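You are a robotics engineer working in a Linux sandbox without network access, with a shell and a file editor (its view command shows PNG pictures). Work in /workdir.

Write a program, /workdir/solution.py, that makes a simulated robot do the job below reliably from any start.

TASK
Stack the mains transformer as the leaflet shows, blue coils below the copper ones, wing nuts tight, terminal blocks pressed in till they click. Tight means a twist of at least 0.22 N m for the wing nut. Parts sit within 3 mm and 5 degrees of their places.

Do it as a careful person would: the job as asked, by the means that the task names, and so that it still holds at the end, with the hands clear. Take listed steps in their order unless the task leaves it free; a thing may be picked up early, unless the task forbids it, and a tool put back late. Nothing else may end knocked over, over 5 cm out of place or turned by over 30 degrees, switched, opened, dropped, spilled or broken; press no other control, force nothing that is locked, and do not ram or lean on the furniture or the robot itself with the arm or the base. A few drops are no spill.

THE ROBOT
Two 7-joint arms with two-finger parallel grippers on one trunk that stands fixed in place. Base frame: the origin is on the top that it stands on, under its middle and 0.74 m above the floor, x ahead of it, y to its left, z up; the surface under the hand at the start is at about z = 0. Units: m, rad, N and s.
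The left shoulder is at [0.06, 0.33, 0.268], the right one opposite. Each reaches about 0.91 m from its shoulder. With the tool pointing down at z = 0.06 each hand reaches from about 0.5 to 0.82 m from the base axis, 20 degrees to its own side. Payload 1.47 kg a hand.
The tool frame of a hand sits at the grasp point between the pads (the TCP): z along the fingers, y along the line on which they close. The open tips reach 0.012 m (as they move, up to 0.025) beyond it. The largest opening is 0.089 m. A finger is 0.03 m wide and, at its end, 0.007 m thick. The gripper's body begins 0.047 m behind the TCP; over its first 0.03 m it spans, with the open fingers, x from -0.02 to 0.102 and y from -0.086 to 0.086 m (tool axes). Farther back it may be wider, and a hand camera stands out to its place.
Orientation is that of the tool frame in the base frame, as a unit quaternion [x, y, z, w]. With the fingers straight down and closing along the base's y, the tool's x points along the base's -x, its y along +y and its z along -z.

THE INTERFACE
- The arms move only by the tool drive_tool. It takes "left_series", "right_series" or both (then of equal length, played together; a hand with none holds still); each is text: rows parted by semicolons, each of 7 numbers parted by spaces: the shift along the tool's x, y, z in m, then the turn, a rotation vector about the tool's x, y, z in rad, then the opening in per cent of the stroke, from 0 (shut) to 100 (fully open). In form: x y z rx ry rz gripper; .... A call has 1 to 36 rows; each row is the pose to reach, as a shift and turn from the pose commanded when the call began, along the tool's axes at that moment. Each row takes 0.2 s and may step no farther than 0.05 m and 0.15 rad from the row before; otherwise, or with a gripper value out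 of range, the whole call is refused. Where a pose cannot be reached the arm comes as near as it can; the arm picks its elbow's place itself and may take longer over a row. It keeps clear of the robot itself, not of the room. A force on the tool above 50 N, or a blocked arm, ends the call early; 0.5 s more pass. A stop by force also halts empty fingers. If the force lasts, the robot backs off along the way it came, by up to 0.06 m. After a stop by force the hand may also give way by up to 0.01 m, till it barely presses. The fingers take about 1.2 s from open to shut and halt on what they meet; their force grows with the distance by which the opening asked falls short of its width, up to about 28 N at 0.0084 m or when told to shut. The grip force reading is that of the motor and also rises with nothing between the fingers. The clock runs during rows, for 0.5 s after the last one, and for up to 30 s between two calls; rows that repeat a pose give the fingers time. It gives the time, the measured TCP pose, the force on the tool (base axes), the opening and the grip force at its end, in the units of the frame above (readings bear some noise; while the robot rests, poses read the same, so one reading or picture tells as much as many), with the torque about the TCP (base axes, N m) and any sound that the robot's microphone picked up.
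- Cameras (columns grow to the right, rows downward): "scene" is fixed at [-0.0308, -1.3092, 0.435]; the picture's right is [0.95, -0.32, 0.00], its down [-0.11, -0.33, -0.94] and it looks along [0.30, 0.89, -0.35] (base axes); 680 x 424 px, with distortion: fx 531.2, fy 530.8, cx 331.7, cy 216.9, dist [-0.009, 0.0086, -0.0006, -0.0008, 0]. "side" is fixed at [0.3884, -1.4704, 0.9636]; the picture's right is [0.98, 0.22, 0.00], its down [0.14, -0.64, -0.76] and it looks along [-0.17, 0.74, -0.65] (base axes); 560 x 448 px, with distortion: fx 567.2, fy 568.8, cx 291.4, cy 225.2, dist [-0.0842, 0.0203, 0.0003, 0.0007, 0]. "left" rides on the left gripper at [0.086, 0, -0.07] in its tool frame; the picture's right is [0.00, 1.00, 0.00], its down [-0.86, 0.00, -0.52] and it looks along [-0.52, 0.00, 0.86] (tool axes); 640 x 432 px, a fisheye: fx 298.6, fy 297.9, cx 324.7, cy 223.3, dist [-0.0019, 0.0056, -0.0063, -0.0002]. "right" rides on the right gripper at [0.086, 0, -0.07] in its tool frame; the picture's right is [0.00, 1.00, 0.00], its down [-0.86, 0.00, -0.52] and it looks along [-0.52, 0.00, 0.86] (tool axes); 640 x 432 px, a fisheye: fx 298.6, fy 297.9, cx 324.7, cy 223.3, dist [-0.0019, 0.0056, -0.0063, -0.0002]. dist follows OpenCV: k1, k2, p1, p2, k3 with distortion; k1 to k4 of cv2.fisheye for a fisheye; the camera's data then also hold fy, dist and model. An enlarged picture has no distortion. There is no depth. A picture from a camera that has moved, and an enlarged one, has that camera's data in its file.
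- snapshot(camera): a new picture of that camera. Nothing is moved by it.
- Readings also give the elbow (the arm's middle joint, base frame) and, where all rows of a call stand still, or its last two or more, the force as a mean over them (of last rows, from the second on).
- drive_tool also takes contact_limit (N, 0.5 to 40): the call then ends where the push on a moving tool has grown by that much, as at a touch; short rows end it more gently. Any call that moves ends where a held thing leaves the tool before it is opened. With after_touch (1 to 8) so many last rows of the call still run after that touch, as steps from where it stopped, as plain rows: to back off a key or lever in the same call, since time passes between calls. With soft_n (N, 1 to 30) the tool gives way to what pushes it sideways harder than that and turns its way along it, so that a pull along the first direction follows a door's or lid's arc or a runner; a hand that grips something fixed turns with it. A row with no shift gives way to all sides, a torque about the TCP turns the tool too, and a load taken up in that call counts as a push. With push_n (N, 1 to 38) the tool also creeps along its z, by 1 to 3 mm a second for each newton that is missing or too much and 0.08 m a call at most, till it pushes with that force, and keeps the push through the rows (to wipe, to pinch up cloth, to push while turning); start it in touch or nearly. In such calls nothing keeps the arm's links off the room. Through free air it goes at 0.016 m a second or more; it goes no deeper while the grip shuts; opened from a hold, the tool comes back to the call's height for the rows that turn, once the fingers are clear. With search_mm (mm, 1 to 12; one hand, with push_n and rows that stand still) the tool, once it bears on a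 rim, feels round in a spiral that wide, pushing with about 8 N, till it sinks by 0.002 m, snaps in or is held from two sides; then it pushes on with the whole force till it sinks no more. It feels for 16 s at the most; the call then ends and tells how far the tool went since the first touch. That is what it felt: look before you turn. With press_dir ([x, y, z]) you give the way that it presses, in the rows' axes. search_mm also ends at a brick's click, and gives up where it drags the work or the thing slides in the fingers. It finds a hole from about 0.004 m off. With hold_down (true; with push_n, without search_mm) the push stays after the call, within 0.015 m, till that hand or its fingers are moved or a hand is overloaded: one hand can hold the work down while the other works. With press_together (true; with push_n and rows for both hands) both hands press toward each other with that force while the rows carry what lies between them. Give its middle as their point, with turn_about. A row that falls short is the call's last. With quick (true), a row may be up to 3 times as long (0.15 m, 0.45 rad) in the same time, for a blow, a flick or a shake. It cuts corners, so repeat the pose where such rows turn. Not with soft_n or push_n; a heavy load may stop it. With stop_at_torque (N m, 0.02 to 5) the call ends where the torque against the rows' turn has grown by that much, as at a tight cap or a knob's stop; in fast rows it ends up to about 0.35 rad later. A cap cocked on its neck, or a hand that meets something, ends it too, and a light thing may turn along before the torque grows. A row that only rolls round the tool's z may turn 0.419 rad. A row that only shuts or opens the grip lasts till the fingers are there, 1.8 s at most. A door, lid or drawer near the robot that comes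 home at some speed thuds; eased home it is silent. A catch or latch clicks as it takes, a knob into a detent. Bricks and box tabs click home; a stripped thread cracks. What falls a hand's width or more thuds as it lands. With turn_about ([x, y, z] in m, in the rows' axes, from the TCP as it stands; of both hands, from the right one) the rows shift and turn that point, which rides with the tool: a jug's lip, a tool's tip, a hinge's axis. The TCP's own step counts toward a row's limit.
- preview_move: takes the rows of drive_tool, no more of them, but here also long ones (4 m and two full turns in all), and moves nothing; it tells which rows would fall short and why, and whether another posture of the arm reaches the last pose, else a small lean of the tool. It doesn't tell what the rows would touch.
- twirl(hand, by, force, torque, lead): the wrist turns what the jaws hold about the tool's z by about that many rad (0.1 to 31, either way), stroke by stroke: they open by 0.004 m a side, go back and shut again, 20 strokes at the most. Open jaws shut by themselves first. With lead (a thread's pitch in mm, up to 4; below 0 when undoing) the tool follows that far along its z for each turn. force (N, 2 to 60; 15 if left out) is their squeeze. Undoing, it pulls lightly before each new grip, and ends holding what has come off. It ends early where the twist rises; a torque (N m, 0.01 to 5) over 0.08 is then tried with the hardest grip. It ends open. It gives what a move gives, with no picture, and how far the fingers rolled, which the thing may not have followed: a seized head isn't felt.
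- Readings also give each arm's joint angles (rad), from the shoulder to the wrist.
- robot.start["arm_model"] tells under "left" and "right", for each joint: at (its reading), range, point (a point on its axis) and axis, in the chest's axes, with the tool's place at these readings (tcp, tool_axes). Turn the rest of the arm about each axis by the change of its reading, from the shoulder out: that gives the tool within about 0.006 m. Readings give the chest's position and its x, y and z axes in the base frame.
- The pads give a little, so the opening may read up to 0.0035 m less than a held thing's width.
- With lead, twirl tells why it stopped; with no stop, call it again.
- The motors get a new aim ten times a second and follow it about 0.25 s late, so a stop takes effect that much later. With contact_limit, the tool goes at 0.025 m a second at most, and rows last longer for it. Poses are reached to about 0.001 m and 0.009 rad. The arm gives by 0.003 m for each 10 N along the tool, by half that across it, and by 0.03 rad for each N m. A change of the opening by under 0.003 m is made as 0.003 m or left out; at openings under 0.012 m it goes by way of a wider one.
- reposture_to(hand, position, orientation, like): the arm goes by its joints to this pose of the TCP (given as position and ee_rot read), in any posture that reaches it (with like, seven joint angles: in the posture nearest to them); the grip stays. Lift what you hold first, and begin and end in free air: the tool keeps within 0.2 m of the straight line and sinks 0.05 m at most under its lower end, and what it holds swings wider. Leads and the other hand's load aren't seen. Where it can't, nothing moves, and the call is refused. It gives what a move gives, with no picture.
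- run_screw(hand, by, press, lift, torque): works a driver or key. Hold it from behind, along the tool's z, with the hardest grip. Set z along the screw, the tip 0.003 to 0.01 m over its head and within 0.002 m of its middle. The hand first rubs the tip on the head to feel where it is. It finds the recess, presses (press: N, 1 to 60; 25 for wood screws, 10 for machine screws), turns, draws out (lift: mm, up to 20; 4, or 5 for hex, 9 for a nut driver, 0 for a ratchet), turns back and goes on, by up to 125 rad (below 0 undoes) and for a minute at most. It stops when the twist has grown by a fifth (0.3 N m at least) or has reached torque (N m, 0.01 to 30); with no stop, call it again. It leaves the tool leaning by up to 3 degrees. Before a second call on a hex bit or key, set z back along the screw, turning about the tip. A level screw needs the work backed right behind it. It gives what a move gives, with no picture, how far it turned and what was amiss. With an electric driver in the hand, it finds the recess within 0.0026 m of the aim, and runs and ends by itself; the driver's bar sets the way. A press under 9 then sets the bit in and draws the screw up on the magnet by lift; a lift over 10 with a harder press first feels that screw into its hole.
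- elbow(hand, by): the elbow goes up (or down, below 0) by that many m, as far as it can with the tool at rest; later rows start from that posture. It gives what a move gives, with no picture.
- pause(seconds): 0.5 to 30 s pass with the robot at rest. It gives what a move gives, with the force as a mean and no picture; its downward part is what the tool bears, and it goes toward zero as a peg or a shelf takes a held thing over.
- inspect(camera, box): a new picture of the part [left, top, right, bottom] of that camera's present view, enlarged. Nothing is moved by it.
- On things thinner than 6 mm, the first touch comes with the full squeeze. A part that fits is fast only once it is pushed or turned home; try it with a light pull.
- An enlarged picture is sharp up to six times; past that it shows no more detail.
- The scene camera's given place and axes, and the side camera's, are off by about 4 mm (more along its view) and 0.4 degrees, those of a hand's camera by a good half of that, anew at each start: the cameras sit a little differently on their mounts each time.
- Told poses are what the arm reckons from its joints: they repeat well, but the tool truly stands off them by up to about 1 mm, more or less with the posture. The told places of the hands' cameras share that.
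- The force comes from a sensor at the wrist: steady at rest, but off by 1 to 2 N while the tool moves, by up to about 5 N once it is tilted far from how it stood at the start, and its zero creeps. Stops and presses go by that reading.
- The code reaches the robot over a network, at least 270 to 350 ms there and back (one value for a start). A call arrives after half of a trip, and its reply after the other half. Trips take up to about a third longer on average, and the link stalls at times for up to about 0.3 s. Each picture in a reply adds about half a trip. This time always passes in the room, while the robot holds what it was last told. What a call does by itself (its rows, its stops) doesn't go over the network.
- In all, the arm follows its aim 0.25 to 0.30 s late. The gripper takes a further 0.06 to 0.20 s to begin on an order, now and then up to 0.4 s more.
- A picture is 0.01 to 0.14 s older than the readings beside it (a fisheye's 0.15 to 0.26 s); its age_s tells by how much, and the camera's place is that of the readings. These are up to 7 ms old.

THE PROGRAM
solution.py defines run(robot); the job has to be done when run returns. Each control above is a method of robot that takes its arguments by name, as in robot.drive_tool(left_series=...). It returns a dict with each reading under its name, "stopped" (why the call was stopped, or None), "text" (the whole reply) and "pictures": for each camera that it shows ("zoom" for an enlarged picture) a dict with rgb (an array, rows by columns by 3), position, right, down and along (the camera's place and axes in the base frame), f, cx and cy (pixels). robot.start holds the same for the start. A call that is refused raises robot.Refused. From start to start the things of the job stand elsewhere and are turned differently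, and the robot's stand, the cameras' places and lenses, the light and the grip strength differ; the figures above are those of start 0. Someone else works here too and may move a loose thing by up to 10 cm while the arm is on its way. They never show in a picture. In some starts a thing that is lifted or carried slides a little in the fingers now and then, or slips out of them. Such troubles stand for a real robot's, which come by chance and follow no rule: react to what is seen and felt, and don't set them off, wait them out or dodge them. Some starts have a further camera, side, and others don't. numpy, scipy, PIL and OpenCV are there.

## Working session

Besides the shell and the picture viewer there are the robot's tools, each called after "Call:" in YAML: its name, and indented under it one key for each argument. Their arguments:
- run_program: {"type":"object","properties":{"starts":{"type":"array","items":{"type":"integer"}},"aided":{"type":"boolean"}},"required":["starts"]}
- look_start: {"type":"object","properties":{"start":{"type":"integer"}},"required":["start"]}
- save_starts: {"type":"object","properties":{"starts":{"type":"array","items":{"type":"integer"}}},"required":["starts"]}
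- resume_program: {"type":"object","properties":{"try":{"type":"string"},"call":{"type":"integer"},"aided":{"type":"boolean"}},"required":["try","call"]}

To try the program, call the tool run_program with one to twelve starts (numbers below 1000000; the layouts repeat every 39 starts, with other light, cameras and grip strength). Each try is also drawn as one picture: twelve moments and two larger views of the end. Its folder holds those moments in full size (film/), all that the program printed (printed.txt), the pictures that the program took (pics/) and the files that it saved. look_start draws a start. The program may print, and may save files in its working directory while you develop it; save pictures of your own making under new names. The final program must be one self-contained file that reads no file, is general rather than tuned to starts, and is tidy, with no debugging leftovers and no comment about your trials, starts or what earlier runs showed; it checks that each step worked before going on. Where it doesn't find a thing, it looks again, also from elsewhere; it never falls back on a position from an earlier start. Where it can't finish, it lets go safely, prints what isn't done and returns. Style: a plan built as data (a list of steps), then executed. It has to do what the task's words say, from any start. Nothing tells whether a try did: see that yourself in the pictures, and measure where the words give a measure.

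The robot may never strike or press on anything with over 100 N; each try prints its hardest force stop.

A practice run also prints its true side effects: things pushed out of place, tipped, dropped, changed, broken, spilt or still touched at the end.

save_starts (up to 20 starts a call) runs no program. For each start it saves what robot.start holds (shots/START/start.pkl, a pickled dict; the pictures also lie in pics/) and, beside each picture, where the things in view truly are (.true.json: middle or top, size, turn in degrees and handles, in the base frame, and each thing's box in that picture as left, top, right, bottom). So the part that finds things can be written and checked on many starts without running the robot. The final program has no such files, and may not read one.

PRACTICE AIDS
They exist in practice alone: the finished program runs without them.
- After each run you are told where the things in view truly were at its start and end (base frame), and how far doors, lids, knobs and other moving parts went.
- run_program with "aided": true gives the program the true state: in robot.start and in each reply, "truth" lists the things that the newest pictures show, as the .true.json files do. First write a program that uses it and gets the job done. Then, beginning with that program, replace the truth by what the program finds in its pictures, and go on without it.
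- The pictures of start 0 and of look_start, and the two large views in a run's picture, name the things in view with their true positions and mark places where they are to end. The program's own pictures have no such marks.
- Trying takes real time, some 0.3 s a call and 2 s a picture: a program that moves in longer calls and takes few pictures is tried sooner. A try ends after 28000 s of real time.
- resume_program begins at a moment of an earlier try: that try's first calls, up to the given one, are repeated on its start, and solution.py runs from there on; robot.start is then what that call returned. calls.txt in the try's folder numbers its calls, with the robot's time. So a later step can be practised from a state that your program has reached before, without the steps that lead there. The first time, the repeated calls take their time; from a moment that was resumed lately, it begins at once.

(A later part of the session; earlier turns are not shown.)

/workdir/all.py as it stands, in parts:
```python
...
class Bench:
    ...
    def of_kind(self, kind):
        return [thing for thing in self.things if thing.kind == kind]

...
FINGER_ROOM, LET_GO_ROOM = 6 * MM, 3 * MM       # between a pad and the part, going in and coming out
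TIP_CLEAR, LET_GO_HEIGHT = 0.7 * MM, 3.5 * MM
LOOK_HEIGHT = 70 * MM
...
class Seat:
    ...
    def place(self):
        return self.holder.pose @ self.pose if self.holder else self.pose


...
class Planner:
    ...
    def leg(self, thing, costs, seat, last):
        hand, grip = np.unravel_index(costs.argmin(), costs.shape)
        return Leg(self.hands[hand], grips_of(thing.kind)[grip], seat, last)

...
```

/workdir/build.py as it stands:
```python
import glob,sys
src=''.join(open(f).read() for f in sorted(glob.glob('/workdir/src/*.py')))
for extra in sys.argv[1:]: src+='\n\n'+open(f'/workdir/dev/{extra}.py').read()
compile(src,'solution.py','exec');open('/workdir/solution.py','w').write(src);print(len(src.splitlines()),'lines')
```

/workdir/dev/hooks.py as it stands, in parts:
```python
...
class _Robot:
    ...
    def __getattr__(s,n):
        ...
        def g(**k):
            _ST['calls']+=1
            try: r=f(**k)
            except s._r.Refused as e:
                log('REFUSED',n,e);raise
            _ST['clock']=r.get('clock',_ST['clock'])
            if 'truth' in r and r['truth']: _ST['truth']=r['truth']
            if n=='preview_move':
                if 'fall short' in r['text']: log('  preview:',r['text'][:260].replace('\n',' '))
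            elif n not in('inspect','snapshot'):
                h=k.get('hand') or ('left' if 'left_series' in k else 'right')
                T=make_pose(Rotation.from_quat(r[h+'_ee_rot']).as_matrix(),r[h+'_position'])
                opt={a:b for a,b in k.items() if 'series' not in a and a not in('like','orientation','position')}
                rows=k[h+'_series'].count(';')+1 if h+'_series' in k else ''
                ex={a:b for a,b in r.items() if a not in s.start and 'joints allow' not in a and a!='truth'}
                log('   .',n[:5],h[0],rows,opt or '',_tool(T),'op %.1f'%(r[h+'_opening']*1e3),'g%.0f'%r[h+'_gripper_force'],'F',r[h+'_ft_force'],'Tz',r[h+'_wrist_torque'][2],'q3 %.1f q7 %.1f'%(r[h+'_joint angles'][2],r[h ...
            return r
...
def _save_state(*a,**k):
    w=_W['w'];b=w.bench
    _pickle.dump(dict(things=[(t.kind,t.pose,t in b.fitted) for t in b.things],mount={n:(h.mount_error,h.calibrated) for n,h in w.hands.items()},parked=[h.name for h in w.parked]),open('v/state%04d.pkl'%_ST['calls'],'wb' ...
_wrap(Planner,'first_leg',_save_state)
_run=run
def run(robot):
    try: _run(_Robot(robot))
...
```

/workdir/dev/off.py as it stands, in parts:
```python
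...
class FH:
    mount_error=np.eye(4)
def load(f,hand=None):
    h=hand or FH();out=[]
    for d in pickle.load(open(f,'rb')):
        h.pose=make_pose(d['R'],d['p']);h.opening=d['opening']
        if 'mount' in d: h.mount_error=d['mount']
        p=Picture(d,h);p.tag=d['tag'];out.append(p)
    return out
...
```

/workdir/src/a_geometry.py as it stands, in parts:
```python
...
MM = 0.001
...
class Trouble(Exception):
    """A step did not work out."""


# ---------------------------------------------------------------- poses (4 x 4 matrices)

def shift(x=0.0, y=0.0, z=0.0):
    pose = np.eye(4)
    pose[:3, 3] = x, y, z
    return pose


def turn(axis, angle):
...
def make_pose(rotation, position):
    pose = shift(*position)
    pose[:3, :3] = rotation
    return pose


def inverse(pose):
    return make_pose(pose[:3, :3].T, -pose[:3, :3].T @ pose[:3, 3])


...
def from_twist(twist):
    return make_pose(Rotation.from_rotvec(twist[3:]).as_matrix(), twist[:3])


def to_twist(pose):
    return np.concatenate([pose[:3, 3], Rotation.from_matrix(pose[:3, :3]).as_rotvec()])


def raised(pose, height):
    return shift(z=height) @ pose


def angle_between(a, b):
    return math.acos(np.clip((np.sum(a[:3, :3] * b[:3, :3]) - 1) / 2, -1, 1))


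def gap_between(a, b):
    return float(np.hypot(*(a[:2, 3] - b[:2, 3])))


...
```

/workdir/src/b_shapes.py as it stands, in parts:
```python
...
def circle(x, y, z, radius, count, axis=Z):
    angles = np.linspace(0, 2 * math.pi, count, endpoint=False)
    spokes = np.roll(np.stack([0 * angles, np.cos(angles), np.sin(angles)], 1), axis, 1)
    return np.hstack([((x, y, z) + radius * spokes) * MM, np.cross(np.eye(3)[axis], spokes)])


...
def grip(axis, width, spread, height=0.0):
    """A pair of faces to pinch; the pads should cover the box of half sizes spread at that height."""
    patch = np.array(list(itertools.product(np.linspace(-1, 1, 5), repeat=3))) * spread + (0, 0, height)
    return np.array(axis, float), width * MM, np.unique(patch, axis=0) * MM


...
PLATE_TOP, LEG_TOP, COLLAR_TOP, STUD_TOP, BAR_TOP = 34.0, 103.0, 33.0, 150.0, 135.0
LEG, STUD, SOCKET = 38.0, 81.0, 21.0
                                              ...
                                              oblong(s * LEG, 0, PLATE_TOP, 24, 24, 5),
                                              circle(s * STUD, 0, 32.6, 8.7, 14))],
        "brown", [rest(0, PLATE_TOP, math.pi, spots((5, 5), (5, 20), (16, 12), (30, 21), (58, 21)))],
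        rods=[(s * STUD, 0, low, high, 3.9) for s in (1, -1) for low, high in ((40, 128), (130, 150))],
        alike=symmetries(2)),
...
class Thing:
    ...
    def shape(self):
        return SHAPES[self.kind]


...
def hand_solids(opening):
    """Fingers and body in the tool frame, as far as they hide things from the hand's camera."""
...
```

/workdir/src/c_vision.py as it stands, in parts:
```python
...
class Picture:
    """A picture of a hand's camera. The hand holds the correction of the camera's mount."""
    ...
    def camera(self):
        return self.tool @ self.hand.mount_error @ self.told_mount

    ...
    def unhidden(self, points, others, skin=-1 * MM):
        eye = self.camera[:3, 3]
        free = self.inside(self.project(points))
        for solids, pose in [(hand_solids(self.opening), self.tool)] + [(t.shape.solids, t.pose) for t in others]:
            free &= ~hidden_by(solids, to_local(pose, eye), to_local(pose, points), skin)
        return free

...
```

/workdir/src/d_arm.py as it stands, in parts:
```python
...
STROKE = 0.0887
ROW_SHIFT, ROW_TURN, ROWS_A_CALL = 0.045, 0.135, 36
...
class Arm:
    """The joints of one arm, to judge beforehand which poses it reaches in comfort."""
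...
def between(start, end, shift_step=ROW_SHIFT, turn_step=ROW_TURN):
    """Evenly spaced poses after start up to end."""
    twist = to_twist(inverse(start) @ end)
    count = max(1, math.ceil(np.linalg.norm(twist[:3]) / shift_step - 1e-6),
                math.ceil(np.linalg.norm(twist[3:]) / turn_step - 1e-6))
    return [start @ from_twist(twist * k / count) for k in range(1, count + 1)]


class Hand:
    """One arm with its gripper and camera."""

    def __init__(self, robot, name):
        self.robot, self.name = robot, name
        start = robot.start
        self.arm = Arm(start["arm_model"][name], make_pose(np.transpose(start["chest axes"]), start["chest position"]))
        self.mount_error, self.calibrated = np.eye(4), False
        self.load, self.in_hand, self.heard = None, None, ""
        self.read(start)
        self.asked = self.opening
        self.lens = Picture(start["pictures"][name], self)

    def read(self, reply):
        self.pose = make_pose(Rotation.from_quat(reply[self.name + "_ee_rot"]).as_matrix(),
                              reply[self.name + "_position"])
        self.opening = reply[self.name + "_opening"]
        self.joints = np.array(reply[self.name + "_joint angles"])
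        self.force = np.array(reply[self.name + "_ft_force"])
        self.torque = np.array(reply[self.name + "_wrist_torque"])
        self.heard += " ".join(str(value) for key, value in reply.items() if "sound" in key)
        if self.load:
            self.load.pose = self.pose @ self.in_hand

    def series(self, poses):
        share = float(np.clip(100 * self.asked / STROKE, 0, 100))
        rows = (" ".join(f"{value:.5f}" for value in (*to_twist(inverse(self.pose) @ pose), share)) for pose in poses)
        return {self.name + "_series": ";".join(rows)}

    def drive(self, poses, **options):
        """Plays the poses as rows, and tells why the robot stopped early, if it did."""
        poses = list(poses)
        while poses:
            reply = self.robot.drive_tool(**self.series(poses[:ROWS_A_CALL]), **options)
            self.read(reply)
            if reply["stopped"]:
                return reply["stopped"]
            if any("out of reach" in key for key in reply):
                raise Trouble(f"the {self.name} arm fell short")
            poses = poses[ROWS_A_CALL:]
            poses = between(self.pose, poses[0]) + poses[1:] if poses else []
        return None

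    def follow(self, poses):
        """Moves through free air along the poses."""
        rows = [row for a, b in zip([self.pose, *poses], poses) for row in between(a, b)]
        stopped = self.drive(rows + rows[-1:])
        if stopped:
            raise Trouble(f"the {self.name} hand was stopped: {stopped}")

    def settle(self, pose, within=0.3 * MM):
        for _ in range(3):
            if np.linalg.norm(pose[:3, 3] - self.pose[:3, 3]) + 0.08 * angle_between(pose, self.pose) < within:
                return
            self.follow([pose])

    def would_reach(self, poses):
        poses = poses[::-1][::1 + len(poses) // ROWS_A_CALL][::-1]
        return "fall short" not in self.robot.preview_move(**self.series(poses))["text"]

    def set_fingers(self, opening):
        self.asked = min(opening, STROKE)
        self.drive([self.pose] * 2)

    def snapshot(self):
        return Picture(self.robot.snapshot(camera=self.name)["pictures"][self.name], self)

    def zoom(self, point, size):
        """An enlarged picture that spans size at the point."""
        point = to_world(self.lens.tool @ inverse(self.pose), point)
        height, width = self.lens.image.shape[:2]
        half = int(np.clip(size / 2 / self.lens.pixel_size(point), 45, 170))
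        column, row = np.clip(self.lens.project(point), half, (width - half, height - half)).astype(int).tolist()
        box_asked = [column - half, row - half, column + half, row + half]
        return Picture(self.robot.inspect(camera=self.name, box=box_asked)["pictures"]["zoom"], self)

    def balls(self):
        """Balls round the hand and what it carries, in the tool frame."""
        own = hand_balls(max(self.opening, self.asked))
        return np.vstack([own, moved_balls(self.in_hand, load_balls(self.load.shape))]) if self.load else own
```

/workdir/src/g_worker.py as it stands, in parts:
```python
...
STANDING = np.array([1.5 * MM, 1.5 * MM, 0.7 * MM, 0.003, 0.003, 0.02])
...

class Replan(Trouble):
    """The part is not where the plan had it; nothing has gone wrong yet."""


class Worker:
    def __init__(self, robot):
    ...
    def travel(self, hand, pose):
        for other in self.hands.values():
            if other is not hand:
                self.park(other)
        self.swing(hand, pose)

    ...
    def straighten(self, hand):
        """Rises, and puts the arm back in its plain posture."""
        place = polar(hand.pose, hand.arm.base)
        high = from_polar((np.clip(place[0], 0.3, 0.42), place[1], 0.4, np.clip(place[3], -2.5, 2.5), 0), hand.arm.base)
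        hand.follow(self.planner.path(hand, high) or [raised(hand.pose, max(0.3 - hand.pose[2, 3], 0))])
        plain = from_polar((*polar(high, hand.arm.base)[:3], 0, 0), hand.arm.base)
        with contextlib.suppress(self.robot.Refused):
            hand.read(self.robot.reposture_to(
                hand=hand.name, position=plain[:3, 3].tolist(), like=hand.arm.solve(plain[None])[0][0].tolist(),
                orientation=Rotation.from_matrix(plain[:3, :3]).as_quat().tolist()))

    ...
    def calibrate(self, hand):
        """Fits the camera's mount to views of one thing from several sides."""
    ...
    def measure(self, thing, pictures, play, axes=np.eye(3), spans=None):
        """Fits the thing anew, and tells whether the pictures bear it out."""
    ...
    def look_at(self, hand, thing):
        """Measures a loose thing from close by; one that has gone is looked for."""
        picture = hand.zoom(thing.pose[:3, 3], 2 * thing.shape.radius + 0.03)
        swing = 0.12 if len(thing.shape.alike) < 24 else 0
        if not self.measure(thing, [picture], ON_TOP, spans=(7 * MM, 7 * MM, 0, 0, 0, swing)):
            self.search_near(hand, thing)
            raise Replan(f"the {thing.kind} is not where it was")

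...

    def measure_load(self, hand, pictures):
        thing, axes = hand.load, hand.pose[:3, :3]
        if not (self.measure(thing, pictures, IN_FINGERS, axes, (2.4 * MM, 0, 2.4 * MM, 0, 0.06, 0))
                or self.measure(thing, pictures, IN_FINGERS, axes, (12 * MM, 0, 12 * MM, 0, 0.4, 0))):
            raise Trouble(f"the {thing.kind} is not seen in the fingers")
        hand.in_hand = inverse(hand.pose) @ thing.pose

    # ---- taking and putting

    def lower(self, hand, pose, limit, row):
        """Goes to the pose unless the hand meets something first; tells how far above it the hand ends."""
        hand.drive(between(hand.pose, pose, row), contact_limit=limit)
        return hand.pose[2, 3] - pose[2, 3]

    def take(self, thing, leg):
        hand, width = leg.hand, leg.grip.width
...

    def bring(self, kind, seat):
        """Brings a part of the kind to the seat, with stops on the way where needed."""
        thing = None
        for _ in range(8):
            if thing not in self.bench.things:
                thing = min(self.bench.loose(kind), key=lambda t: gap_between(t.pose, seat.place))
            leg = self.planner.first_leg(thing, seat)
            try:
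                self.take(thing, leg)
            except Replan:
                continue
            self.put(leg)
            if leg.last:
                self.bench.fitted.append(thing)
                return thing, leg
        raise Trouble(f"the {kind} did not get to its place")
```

```bash
cd /workdir && python3 - <<'EOF'
s=open('src/d_arm.py').read()
a=s.index("class Hand:");b=s.index("    def snapshot(self):")
s=s[:a]+'''class Hand:
    """One arm with its gripper and camera.

    Rows count from the commanded pose, which the robot does not tell and reaches with some
    scatter. It is kept as aim: the sum of the rows, drawn toward the readings.
    """

    def __init__(self, robot, name):
        self.robot, self.name = robot, name
        start = robot.start
        self.arm = Arm(start["arm_model"][name], make_pose(np.transpose(start["chest axes"]), start["chest position"]))
        self.mount_error, self.calibrated = np.eye(4), False
        self.load, self.in_hand, self.heard = None, None, ""
        self.read(start)
        self.asked = self.opening
        self.lens = Picture(start["pictures"][name], self)

    def read(self, reply, aim=None, trust=0.35):
        self.pose = make_pose(Rotation.from_quat(reply[self.name + "_ee_rot"]).as_matrix(),
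                              reply[self.name + "_position"])
        self.aim = self.pose if aim is None else aim @ from_twist(trust * to_twist(inverse(aim) @ self.pose))
        self.opening = reply[self.name + "_opening"]
        self.joints = np.array(reply[self.name + "_joint angles"])
        self.force = np.array(reply[self.name + "_ft_force"])
        self.torque = np.array(reply[self.name + "_wrist_torque"])
        self.heard += " ".join(str(value) for key, value in reply.items() if "sound" in key)
        if self.load:
            self.load.pose = self.pose @ self.in_hand

    def series(self, poses):
        share = float(np.clip(100 * self.asked / STROKE, 0, 100))
        rows = (" ".join(f"{value:.5f}" for value in (*to_twist(inverse(self.aim) @ pose), share)) for pose in poses)
        return {self.name + "_series": ";".join(rows)}

    def drive(self, rows, trust=0.35, **options):
        """Plays the poses as rows, and tells why the robot stopped early, if it did."""
        reply = self.robot.drive_tool(**self.series(rows), **options)
        short = any("out of reach" in key for key in reply)
        self.read(reply, None if short or reply["stopped"] else rows[-1], trust)
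        if self.load and self.opening < self.held_width - 5 * MM:
            raise Slipped(f"the {self.load.kind} slipped from the fingers")
        if short:
            raise Trouble(f"the {self.name} arm fell short")
        return reply["stopped"]

    def follow(self, poses):
        """Moves through free air along the poses."""
        rows = [row for a, b in zip([self.aim, *poses], poses) for row in between(a, b)]
        while rows:
            rows = between(self.aim, rows[0])[:-1] + rows + rows[-1:] * (len(rows) < ROWS_A_CALL)
            stopped = self.drive(rows[:ROWS_A_CALL], 0.35 if len(rows) < 5 else 0.8)
            if stopped:
                raise Trouble(f"the {self.name} hand was stopped: {stopped}")
            rows = rows[ROWS_A_CALL:]

    def lower(self, pose, limit, step):
        """Comes straight down to the pose until the push grows by limit; tells how far above it that was."""
        top = raised(pose, self.aim[2, 3] - pose[2, 3])
        rows = between(self.aim, top, 1 * MM, 0.02) + between(top, pose, max(step, (top - pose)[2, 3] / 24))
        stopped = self.drive(rows[-ROWS_A_CALL:], 0.1, contact_limit=limit)
        short = self.pose[2, 3] - pose[2, 3]
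        if stopped and gap_between(self.pose, pose) < 1.5 * MM:
            self.aim = raised(pose, short)
        return short

    def rise(self, height):
        self.follow([raised(self.aim, height)])

    def would_reach(self, poses):
        poses = poses[::-1][::1 + len(poses) // ROWS_A_CALL][::-1]
        return "fall short" not in self.robot.preview_move(**self.series(poses))["text"]

    def set_fingers(self, opening):
        self.asked = min(opening, STROKE)
        self.drive([self.aim] * 2, 0.0)

'''+s[b:]
open('src/d_arm.py','w').write(s)

s=open('src/a_geometry.py').read()
s=s.replace('''    """A step did not work out."""
''','''    """A step did not work out."""


class Replan(Trouble):
    """The part is not where the plan had it; nothing has gone wrong yet."""


class Slipped(Trouble):
    """The part has left the fingers."""
''')
open('src/a_geometry.py','w').write(s)

s=open('src/c_vision.py').read()
s=s.replace('''        for solids, pose in [(hand_solids(self.opening), self.tool)] + [(t.shape.solids, t.pose) for t in others]:
''','''        hiders = [(thing.shape.solids, self.tool @ self.hand.in_hand if thing is self.hand.load else thing.pose)
                  for thing in others]
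        for solids, pose in [(hand_solids(self.opening), self.tool), *hiders]:
''')
open('src/c_vision.py','w').write(s)
s=open('dev/off.py').read().replace("    mount_error=np.eye(4)\n","    mount_error=np.eye(4);load=None\n");open('dev/off.py','w').write(s)

s=open('src/b_shapes.py').read()
s=s.replace("circle(s * STUD, 0, 32.6, 8.7, 14))],","circle(s * STUD, 0, 32.6, 8.7, 14),\n                                              circle(s * STUD, 0, STUD_TOP, 3, 16))],")
s=s.replace("((40, 128), (130, 150))","((40, 128), (130, 149))")
open('src/b_shapes.py','w').write(s)

s=open('src/g_worker.py').read()
s=s.replace('''class Replan(Trouble):
    """The part is not where the plan had it; nothing has gone wrong yet."""


''','')
a=s.index("    # ---- taking and putting");b=s.index("    def bring(")
s=s[:a]+'''    def measure_holder(self, holder, pictures):
        """Fits what a part goes onto. It stands level, but each arm sees it a little differently."""
        level = holder.shape.rests[0].pose[2, 3] if holder not in self.bench.fitted else holder.level
        heading = math.atan2(holder.pose[1, 0], holder.pose[0, 0])
        holder.pose = shift(*holder.pose[:2, 3], level) @ turn(Z, heading)
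        if not (self.measure(holder, pictures, STANDING, spans=(3.6 * MM, 3.6 * MM, 0, 0, 0, 0.015))
                or self.measure(holder, pictures, STANDING, spans=(15 * MM, 15 * MM, 0, 0, 0, 0.12))):
            raise Trouble(f"the {holder.kind} is not seen where it was")

    # ---- taking and putting

    def take(self, thing, leg):
        hand, width = leg.hand, leg.grip.width
        self.calibrate(hand)
        hand.asked = width + 2 * FINGER_ROOM
        planned = thing.pose @ leg.grip.tool
        self.travel(hand, raised(planned, LOOK_HEIGHT))
        self.look_at(hand, thing)
        grasp = thing.pose @ leg.grip.tool
        if gap_between(grasp, planned) > 7 * MM or angle_between(grasp, planned) > 0.12:
            raise Replan(f"the {thing.kind} lies a little differently")
        hand.follow([raised(grasp, 45 * MM)])
        short = hand.lower(raised(grasp, 4 * MM), 3, 3 * MM) + 4 * MM
        if short < 6 * MM:
            short = hand.lower(grasp, 2, 1 * MM)
        if short > 2.5 * MM:
            hand.rise(LOOK_HEIGHT - short)
            raise Trouble(f"the fingers met something beside the {thing.kind}")
        hand.set_fingers(0)
        if abs(hand.opening - width + 1 * MM) > 2.5 * MM:
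            hand.set_fingers(width + 2 * FINGER_ROOM)
            hand.rise(LOOK_HEIGHT)
            raise Trouble(f"the fingers did not close on the {thing.kind}")
        hand.load, hand.held_width, hand.in_hand = thing, width, inverse(hand.pose) @ thing.pose
        hand.in_hand = make_pose(inverse(leg.grip.tool)[:3, :3], hand.in_hand[:3, 3])
        hand.in_hand[1, 3] = inverse(leg.grip.tool)[1, 3]
        hand.rise(40 * MM)

    def align(self, hand, seat):
        """Brings the load just above its seat, by pictures that show both."""
        views = []
        for height in (LOOK_HEIGHT / 2, 5 * MM, 5 * MM, 5 * MM):
            goal = raised(seat.place, seat.rise + height) @ inverse(hand.in_hand)
            (self.travel if gap_between(goal, hand.pose) > 0.02 else Hand.follow_to)(hand, goal)
            expected = inverse(seat.place) @ hand.load.pose
            views.append(hand.zoom(hand.load.pose[:3, 3], 2 * hand.load.shape.radius + 0.03))
            self.measure_load(hand, views[-1:])
            if seat.holder:
                if hand.load.shape.radius < 0.07:
                    views.append(hand.zoom(seat.place[:3, 3] + (0, 0, seat.rise / 2), 0.17))
                self.measure_holder(seat.holder, views[-4:])
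            change = to_twist(inverse(expected) @ inverse(seat.place) @ hand.load.pose)
            if height < 10 * MM and np.linalg.norm(change * (1, 1, 1, 0.03, 0.03, 0.03)) < 1.2 * MM:
                return

    def put(self, leg):
        hand, seat, thing = leg.hand, leg.seat, leg.hand.load
        self.align(hand, seat)
        tool = seat.place @ inverse(hand.in_hand)
        if seat.rise > 12 * MM:
            if hand.lower(raised(tool, seat.rise - 6 * MM), 5, 1 * MM) > 2 * MM:
                raise Trouble(f"the {thing.kind} does not go over")
            hand.lower(raised(tool, 5 * MM), 6, 4 * MM)
        short = hand.lower(raised(tool, -1.5 * MM), 3, 1 * MM) - 1.5 * MM
        if short > LET_GO_HEIGHT + 1 * MM:
            raise Trouble(f"the {thing.kind} stops short of its seat")
        hand.load, thing.pose = None, seat.place
        hand.set_fingers(leg.grip.width + 2 * LET_GO_ROOM)
        hand.rise(seat.rise + LOOK_HEIGHT / 2)

'''+s[b:]
s=s.replace('''                self.bench.fitted.append(thing)
''','''                self.bench.fitted.append(thing)
                thing.level = seat.pose[2, 3]
''')
s=s.replace('''            (self.travel if gap_between(goal, hand.pose) > 0.02 else Hand.follow_to)(hand, goal)
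''','''            if gap_between(goal, hand.pose) > 0.02 or height > 10 * MM:
                self.travel(hand, goal)
            else:
                hand.follow([goal])
''')
s=s.replace("[raised(hand.pose, max(0.3","[raised(hand.aim, max(0.3")
open('src/g_worker.py','w').write(s)

s=open('dev/hooks.py').read()
s=s.replace("if a not in s.start and 'joints allow' not in a and a!='truth'}","if a not in s.start and 'joints allow' not in a and a!='truth' and 'mean force' not in a and not a.startswith('stopped')}")
s=s.replace("(r['stopped'] or '')[:90]","(r['stopped'] or '').replace('the force on the tool changed by as much as was asked; the commanded pose now lies on the row','contact').replace(' hand)',')')[:110]")
s=s.replace("things=[(t.kind,t.pose,t in b.fitted) for t in b.things]","things=[(t.kind,t.pose,t in b.fitted,{k:v for k,v in vars(t).items() if k not in('kind','pose')}) for t in b.things],area=b.area,room=b.room.pose")
s=s.replace("_run=run\n",'''def _restore(w,blob):
    import base64
    st=_pickle.loads(base64.b64decode(blob));b=w.bench;b.things=[]
    for k,p,f,x in st['things']:
        t=Thing(k,p);vars(t).update(x);b.things.append(t)
        if f:b.fitted.append(t)
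    b.core=b.of_kind('core')[0];b.area=st['area'];b.room.pose=st['room']
    for n,(m,c) in st['mount'].items(): w.hands[n].mount_error,w.hands[n].calibrated=m,c
    w.parked={w.hands[n] for n in st['parked']}
_run=run
''')
open('dev/hooks.py','w').write(s)
EOF
python3 build.py hooks
```

```text
1565 lines
```

Call:
run_program:
  starts: [1]
  aided: true

```text
start 1: the program ran to its end; ended at 390 s after 178 calls; force stops 0; side effects: tx spacer1 is still touched; picture: runs/012_start1/film.png
truly, at the start (base frame, m): transformer core middle [0.382, -0.173, 0.075], turned -160.0 degrees; iron yoke middle [0.438, 0.223, 0.012], turned -134.0 degrees; clamp bar middle [0.215, -0.109, 0.016], turned -106.0 degrees; fibre spacer middle [0.371, 0.069, 0.02], turned -116.0 degrees; primary coil middle [0.208, 0.094, 0.014], turned 59.0 degrees; fibre spacer middle [0.333, -0.006, 0.02], turned -116.0 degrees; secondary coil middle [0.561, -0.399, 0.014], turned 38.0 degrees; stud sleeve middle [0.375, -0.37, 0.057], turned -92.0 degrees; steel washer middle [0.245, -0.365, 0.02], turned -92.0 degrees; fibre spacer middle [0.446, 0.032, 0.02], turned -116.0 degrees; primary coil middle [0.229, 0.246, 0.014], turned -28.0 degrees; fibre spacer middle [0.409, -0.043, 0.02], turned -116.0 degrees; secondary coil middle [0.147, -0.559, 0.014], turned 138.0 degrees; stud sleeve middle [0.37, -0.49, 0.057], turned -92.0 degrees; steel washer middle [0.24, -0.485, 0.02], turned -92.0 degrees; wing nut middle [0.161, -0.481, 0.008], turned -95.0 degrees
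truly, at the end (base frame, m): transformer core middle [0.382, -0.173, 0.075], turned -160.0 degrees; iron yoke middle [0.438, 0.223, 0.012], turned -134.0 degrees; clamp bar middle [0.215, -0.109, 0.016], turned -106.0 degrees; fibre spacer middle [0.371, 0.069, 0.02], turned -116.0 degrees; primary coil middle [0.417, -0.161, 0.054], turned 20.0 degrees; fibre spacer middle [0.346, -0.186, 0.037], turned 110.0 degrees; secondary coil middle [0.561, -0.399, 0.014], turned 38.0 degrees; stud sleeve middle [0.375, -0.37, 0.057], turned -92.0 degrees; steel washer middle [0.245, -0.365, 0.02], turned -92.0 degrees; fibre spacer middle [0.418, -0.16, 0.104], turned -160.0 degrees; primary coil middle [0.346, -0.186, 0.054], turned -70.0 degrees; fibre spacer middle [0.418, -0.16, 0.037], turned -160.0 degrees; secondary coil middle [0.147, -0.559, 0.014], turned 138.0 degrees; stud sleeve middle [0.37, -0.49, 0.057], turned -92.0 degrees; steel washer middle [0.24, -0.485, 0.02], turned -92.0 degrees; wing nut middle [0.161, -0.481, 0.008], turned -95.0 degrees
File "solution.py", line 1440, in bring
    self.put(leg)
    ~~~~~~~~^^^^^
  File "solution.py", line 1519, in g
    try: r=f(*a,**k)
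           ~^^^^^^^^
  File "solution.py", line 1420, in put
    raise Trouble(f"the {thing.kind} does not go over")
<run_path>.Trouble: the spacer does not go over
```

```bash
cd /workdir && wc -l src/*.py && cat src/a_geometry.py src/b_shapes.py
```

```text
  103 src/a_geometry.py
  263 src/b_shapes.py
  303 src/c_vision.py
  222 src/d_arm.py
  125 src/e_bench.py
  207 src/f_planner.py
  224 src/g_worker.py
   31 src/h_plan.py
 1478 total
"""Stacks the mains transformer as its leaflet shows.

The hand cameras survey the bench and every thing is found by fitting a wire model to the
pictures. PLAN lists the leaflet's steps. Each part is looked at again just before it is taken,
measured in the fingers above its seat, lowered under force control and checked in its place.
A part that lies on its side, or that no hand can take straight to its seat, is first set down
on a free spot. Lengths are in metres; part drawings are written in millimetres.
"""
import contextlib
import functools
import itertools
import math
from dataclasses import dataclass, field, replace

import cv2
import numpy as np
from scipy.spatial.transform import Rotation

MM = 0.001
X, Y, Z = 0, 1, 2
QUARTER = math.pi / 2


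class Trouble(Exception):
    """A step did not work out."""


class Replan(Trouble):
    """The part is not where the plan had it; nothing has gone wrong yet."""


class Slipped(Trouble):
    """The part has left the fingers."""


# ---------------------------------------------------------------- poses (4 x 4 matrices)

def shift(x=0.0, y=0.0, z=0.0):
    pose = np.eye(4)
    pose[:3, 3] = x, y, z
    return pose


def turn(axis, angle):
    pose = np.eye(4)
    i, j = (axis + 1) % 3, (axis + 2) % 3
    pose[i, i] = pose[j, j] = math.cos(angle)
    pose[j, i] = math.sin(angle)
    pose[i, j] = -pose[j, i]
    return pose


def make_pose(rotation, position):
    pose = shift(*position)
    pose[:3, :3] = rotation
    return pose


def inverse(pose):
    return make_pose(pose[:3, :3].T, -pose[:3, :3].T @ pose[:3, 3])


def to_world(pose, points):
    return points @ pose[:3, :3].T + pose[:3, 3]


def to_local(pose, points):
    return (points - pose[:3, 3]) @ pose[:3, :3]


def from_twist(twist):
    return make_pose(Rotation.from_rotvec(twist[3:]).as_matrix(), twist[:3])


def to_twist(pose):
    return np.concatenate([pose[:3, 3], Rotation.from_matrix(pose[:3, :3]).as_rotvec()])


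def raised(pose, height):
    return shift(z=height) @ pose


def angle_between(a, b):
    return math.acos(np.clip((np.sum(a[:3, :3] * b[:3, :3]) - 1) / 2, -1, 1))


def gap_between(a, b):
    return float(np.hypot(*(a[:2, 3] - b[:2, 3])))


def unit(vectors):
    return vectors / np.maximum(np.linalg.norm(vectors, axis=-1, keepdims=True), 1e-12)


def wrapped(angle):
    return (angle + math.pi) % (2 * math.pi) - math.pi


def tool_pose(position, heading, lean=0.0):
    """Fingers down with the camera toward heading; a lean above 0 raises the camera's side."""
    return shift(*position) @ turn(Z, heading) @ turn(X, math.pi) @ turn(Y, lean)


# ---------------------------------------------------------------- drawings of the things

def line(start, end, pitch):
    """Edge samples (point, direction) that keep off the corners."""
    start, end = np.array(start, float), np.array(end, float)
    length = np.linalg.norm(end - start)
    inset = min(0.2, 3.5 / length)
    steps = np.linspace(inset, 1 - inset, max(2, round(length / pitch)))[:, None]
    return np.hstack([(start + steps * (end - start)) * MM, 0 * steps + (end - start) / length])


def chain(corners, pitch):
    return np.vstack([line(a, b, pitch) for a, b in zip(corners, corners[1:])])


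def oblong(x, y, z, length, width, pitch):
    signs = ((1, 1), (-1, 1), (-1, -1), (1, -1), (1, 1))
    return chain([(x + i * length / 2, y + j * width / 2, z) for i, j in signs], pitch)


def uprights(x, low, high, length, width, pitch):
    corners = [(x + i * length / 2, j * width / 2) for i in (1, -1) for j in (1, -1)]
    return np.vstack([line((*corner, low), (*corner, high), pitch) for corner in corners])


def cuboid(length, width, height, pitch):
    return np.vstack([oblong(0, 0, height / 2, length, width, pitch),
                      oblong(0, 0, -height / 2, length, width, pitch),
                      uprights(0, -height / 2, height / 2, length, width, pitch)])


def circle(x, y, z, radius, count, axis=Z):
    angles = np.linspace(0, 2 * math.pi, count, endpoint=False)
    spokes = np.roll(np.stack([0 * angles, np.cos(angles), np.sin(angles)], 1), axis, 1)
    return np.hstack([((x, y, z) + radius * spokes) * MM, np.cross(np.eye(3)[axis], spokes)])


def box(x, y, z, length, width, height):
    """A solid: middle, half sizes, and whether it is a cylinder about z."""
    return (*(MM * np.array([x, y, z, length / 2, width / 2, height / 2])), 0)


def drum(x, y, z, diameter, height):
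    return (*box(x, y, z, diameter, diameter, height)[:6], 1)


def square_ring(height):
    return ([box(s * 18.82, 0, 0, 12.35, 50, height) for s in (1, -1)]
            + [box(0, s * 18.82, 0, 50, 12.35, height) for s in (1, -1)])


def symmetries(count, flips=False, axis=Z):
    turns = [turn(axis, 2 * math.pi * k / count) for k in range(count)]
    return turns + ([t @ turn((axis + 1) % 3, math.pi) for t in turns] if flips else [])


@dataclass
class Rest:
    """A way in which a thing lies on a level top, and the face that it then shows from above."""
    pose: np.ndarray
    level: float
    period: float
    face: list
    stands: bool


def rest(height, level, period, face, tip=np.eye(4), stands=True):
    return Rest(raised(tip, height * MM), level * MM, period, np.array(face, float) * MM, stands)


@dataclass
class Shape:
    solids: list
    edges: list = field(default_factory=list)
    colour: str = "grey"
    rests: list = field(default_factory=list)
    rods: list = field(default_factory=list)        # cylinders about z: x, y, low, high, radius
    alike: list = field(default_factory=list)       # turns after which it is the same
    grips: list = field(default_factory=list)       # closing axis, width, points for the pads to cover
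    dip: float = 0.0                                # how far the tips may reach below its underside
    holder: str = ""                                # what it lies on when it is laid out

    def __post_init__(self):
        self.solids = np.array(self.solids)
        self.edges = np.vstack([np.zeros((0, 6)), *self.edges])
        self.radius = float(np.max(np.linalg.norm(abs(self.solids[:, :3]) + self.solids[:, 3:6], axis=1)))

    def outline(self, eye):
        """The edge samples, with the sides of the cylinders as seen from eye."""
        samples = [self.edges]
        for x, y, low, high, radius in self.rods:
            away = np.array([x, y]) - eye[:2] / MM
            sine = min(radius / max(np.linalg.norm(away), 1e-6), 0.9)
            ahead = unit(away)
            across = np.array([-ahead[1], ahead[0]]) * math.sqrt(1 - sine * sine)
            for side in (across, -across):
                foot = (x, y) + radius * (side - sine * ahead)
                samples.append(line((*foot, low), (*foot, high), max(1.2, (high - low) / 14)))
        return np.vstack(samples)


def grip(axis, width, spread, height=0.0):
    """A pair of faces to pinch; the pads should cover the box of half sizes spread at that height."""
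    patch = np.array(list(itertools.product(np.linspace(-1, 1, 5), repeat=3))) * spread + (0, 0, height)
    return np.array(axis, float), width * MM, np.unique(patch, axis=0) * MM


def round_grips(width, length, height):
    axis, width, patch = grip((1, 0, 0), width, (0, width / 4, length / 2), height)
    return [(to_world(same, axis), width, to_world(same, patch)) for same in symmetries(24)[:12]]


def square_grips(height):
    return [grip((1, 0, 0), 50, (0, 12, height / 2)), grip((0, 1, 0), 50, (12, 0, height / 2))]


def spots(*pairs):
    """The given points of a face with their mirror images."""
    return [(i * x, j * y) for x, y in pairs for i in (1, -1) for j in (1, -1)]


PLATE_TOP, LEG_TOP, COLLAR_TOP, STUD_TOP, BAR_TOP = 34.0, 103.0, 33.0, 150.0, 135.0
LEG, STUD, SOCKET = 38.0, 81.0, 21.0
BOARD_TOP = 10 * MM
ON_SIDE = turn(X, QUARTER)
RING_FACE = spots((19, 19), (19, 6), (6, 19))
WING = [(8.2, -7.2), (17.1, -2.85), (19.4, 4.7), (16.0, 10.5), (10.9, 8.55), (7.3, 2.1)]
LEAFLET_SLOPE = turn(Y, -math.radians(62))


def coil(colour):
    edges = [oblong(0, 0, z, side, side, 3) for z in (14, -14) for side in (50, 25.3)]
    return Shape(square_ring(28), edges, colour, [rest(14, 28, QUARTER, RING_FACE)],
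                 alike=symmetries(4, True), grips=square_grips(20))


SHAPES = {
    "core": Shape(
        [box(0, 0, 3.5, 194, 84, 7), box(0, 0, 20, 124, 30, 26), box(0, 0, 33, 132, 54, 2)]
        + [solid for s in (1, -1) for solid in (box(s * LEG, 0, 68.5, 24, 24, 69), drum(s * STUD, 0, 20, 18, 26),
                                               drum(s * STUD, 0, 91.5, 8, 117))],
        [oblong(0, 0, 6.7, 194, 84, 7), oblong(0, 0, PLATE_TOP, 131.6, 53.6, 4)]
        + [edge for s in (1, -1) for edge in (oblong(s * LEG, 0, LEG_TOP, 23.4, 23.4, 2.5),
                                              uprights(s * LEG, 36, 101, 23.7, 23.7, 8),
                                              oblong(s * LEG, 0, PLATE_TOP, 24, 24, 5),
                                              circle(s * STUD, 0, 32.6, 8.7, 14),
                                              circle(s * STUD, 0, STUD_TOP, 3, 16))],
        "brown", [rest(0, PLATE_TOP, math.pi, spots((5, 5), (5, 20), (16, 12), (30, 21), (58, 21)))],
        rods=[(s * STUD, 0, low, high, 3.9) for s in (1, -1) for low, high in ((40, 128), (130, 149))],
        alike=symmetries(2)),
    "leaflet": Shape([box(152, 0, -50, 304, 420, 100)], [oblong(152, 0, 0, 304, 420, 8)],
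                     rests=[rest(1, 0, 2 * math.pi, [], LEAFLET_SLOPE)]),
    "board": Shape(
        [box(0, 0, 5, 180, 190, 10)] + [box(s * 60, -65, 14, 12, 36, 8) for s in (1, -1)],
        [oblong(0, 0, 10, 180, 190, 7)] + [oblong(0, s * 35, 10, 20, 6, 2) for s in (1, -1)],
        "wood", [rest(0, 10, math.pi, spots((20, 10), (70, 10), (20, 80), (80, 85)))], alike=symmetries(1)),
    "pedestal": Shape([box(0, 0, 4, 70, 70, 8), box(0, 0, 8.5, 38, 38, 17)]),
    "blocks": Shape([box(s * 55, 0, 6, 12, 48, 12) for s in (1, -1)]),
    "robot": Shape([drum(60, s * 330, 150, 130, 300) for s in (1, -1)]
                   + [box(0, 0, 50, 170, 90, 100), drum(0, 0, 400, 60, 800)]),
    "parked arm": Shape([drum(0, 0, 400, 230, 520)]),
    "room": Shape([box(300, 0, -50, 3000, 3000, 100), box(1300, 0, 500, 1000, 3000, 1000)]
                  + [box(x, s * 1080, z / 2, length, 1000, z) for s in (1, -1)
                     for x, length, z in ((300, 1000, 70), (720, 400, 280))]),
    "spacer": Shape(
        square_ring(6), [oblong(0, 0, z, side, side, 3) for z in (3, -3) for side in (50, 25.3)],
        "red", [rest(3, 6, QUARTER, RING_FACE)], alike=symmetries(4, True), grips=square_grips(6),
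        dip=1.5 * MM, holder="pedestal"),
    "blue coil": coil("blue"),
    "copper coil": coil("pale"),
    "yoke": Shape(
        [box(0, 0, 0, 100, 24, 24)], [cuboid(99.7, 23.7, 23.7, 3)],
        "grey", [rest(12, 24, math.pi, spots((10, 6), (25, 6), (42, 6)))], alike=symmetries(4, True, X),
        grips=[grip((0, 1, 0), 24, (12, 0, 7)), grip((0, 0, 1), 24, (12, 7, 0))]),
    "bar": Shape(
        [box(0, 0, 0, 194, 30, 8)],
        [oblong(0, 0, z, 194, 30, 4) for z in (4, -4)]
        + [circle(s * x, 0, z, radius, count) for s in (1, -1) for z in (4, -4)
           for x, radius, count in ((STUD, 4.5, 20), (SOCKET - 7, 2.05, 10), (SOCKET + 7, 2.05, 10))],
        "grey", [rest(4, 8, math.pi, spots((5, 8), (45, 8), (70, 8)))], alike=symmetries(2, True),
        grips=[grip((0, 1, 0), 30, (12, 0, 4))], dip=2 * MM, holder="blocks"),
    "sleeve": Shape(
        [drum(0, 0, 0, 15, 94)], [circle(0, 0, z, radius, 20) for z in (47, -47) for radius in (7.45, 4.8)],
        "grey", [rest(47, 94, 0, spots((4.3, 4.3)))], rods=[(0, 0, -47, 47, 7.5)],
        alike=symmetries(24, True), grips=round_grips(15, 14, 39) + round_grips(15, 14, -39)),
    "washer": Shape(
        [drum(0, 0, 0, 24, 3)], [circle(0, 0, z, radius, count) for z in (1.5, -1.5)
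                                 for radius, count in ((11.6, 32), (4.6, 20))],
        "grey", [rest(1.5, 3, 0, spots((6, 6)))], alike=symmetries(24, True),
        grips=round_grips(24, 3, 0), dip=1.5 * MM),
    "nut": Shape(
        [drum(0, 0, -4.6, 16, 11.8)] + [solid for s in (1, -1) for solid in (
            box(s * 12.3, 0, -0.3, 8.6, 3.2, 5), box(s * 14.3, 0, 4.5, 7.6, 3.2, 8))],
        [chain([(s * x, y, z) for x, z in WING], 1.4) for s in (1, -1) for y in (1.6, -1.6)]
        + [circle(0, 0, z, radius, count) for z in (-10.5, 1.3) for radius, count in ((7.7, 22), (4.3, 12))],
        "grey", [rest(8, 9.6, 2 * math.pi, [(s * 14, -y) for s in (1, -1) for y in (0, 5)], ON_SIDE),
                 rest(10.5, 11.8, math.pi, spots((4, 4)))],
        rods=[(0, 0, -10.5, 1.3, 8)], alike=symmetries(2), grips=[grip((1, 0, 0), 38.8, (0, 1.6, 4), 3.5)],
        dip=2.5 * MM),
    "terminal": Shape(
        [box(0, 0, 0, 28, 18, 16)] + [drum(s * 7, 0, -11.5, 3.8, 7) for s in (1, -1)],
        [cuboid(27.7, 17.7, 15.7, 1.8)] + [circle(s * 7, 0, 8.3, 2.9, 10) for s in (1, -1)]
        + [circle(s * 7, 9.1, -0.5, 2.1, 8, Y) for s in (1, -1)],
        "green", [rest(9, 18, 2 * math.pi, spots((2, 5), (11, 5)), ON_SIDE),
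                  rest(8, 16, 2 * math.pi, spots((2, 6), (12, 6)), stands=False)],
        rods=[(s * 7, 0, -14, -8, 1.9) for s in (1, -1)], alike=symmetries(1),
        grips=[grip((1, 0, 0), 28, (0, 7, 4), 1.5), grip((0, 1, 0), 18, (12, 0, 4), 1.5)]),
}


@dataclass(eq=False)
class Thing:
    kind: str
    pose: np.ndarray
    score: float = 0.0

    @property
    def shape(self):
        return SHAPES[self.kind]


def distance_to(solids, points):
    """Signed distance of points to the nearest of the solids, all in the solids' frame."""
    offset = abs(points[..., None, :] - solids[:, :3])
    over = offset - solids[:, 3:6]
    is_round = solids[:, 6] > 0
    over[..., 0] = np.where(is_round, np.hypot(offset[..., 0], offset[..., 1]) - solids[:, 3], over[..., 0])
    over[..., 1] = np.where(is_round, -1.0, over[..., 1])
    return (np.linalg.norm(np.maximum(over, 0), axis=-1) + np.minimum(over.max(-1), 0)).min(-1)


def hidden_by(solids, eye, points, skin):
    """Whether the sight line from eye to each point passes a solid thinned by skin."""
    origin = eye - solids[:, :3]
    ray = (points - eye)[:, None, :] + 1e-12
    half = np.maximum(solids[:, 3:6] - skin, 1e-5)
    one, other = (-half - origin) / ray, (half - origin) / ray
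    enter, leave = np.minimum(one, other).max(-1), np.maximum(one, other).min(-1)
    a = (ray[..., :2] ** 2).sum(-1)
    b = (ray[..., :2] * origin[:, :2]).sum(-1)
    root = b * b - a * ((origin[:, :2] ** 2).sum(-1) - half[:, 0] ** 2)
    chord = np.sqrt(np.maximum(root, 0))
    is_round = solids[:, 6] > 0
    enter = np.where(is_round, np.maximum(enter, (-b - chord) / a), enter)
    leave = np.where(is_round, np.minimum(leave, (-b + chord) / a), leave)
    return (np.maximum(enter, 0) < np.minimum(leave, 1)).any(1)


def tip_reach(opening):
    """How far the finger tips stand beyond the TCP; the linkage swings them out as they close."""
    return math.sqrt(0.055 ** 2 - (opening / 2 - 0.0089) ** 2) - 0.0257


def hand_solids(opening):
    """Fingers and body in the tool frame, as far as they hide things from the hand's camera."""
    y, z = opening / 2 / MM, tip_reach(opening) / MM
    solids = [box(0, 0, -95, 42, 108, 110)]
    for s in (1, -1):
        solids += [box(0, s * (y + 3.5), z - 23.5, 32, 7, 47), box(0, s * (y + 7), z - 36, 22, 14, 38),
                   box(0, s * (y + 14), z - 70, 30, 44, 56)]
    return np.array(solids)
```

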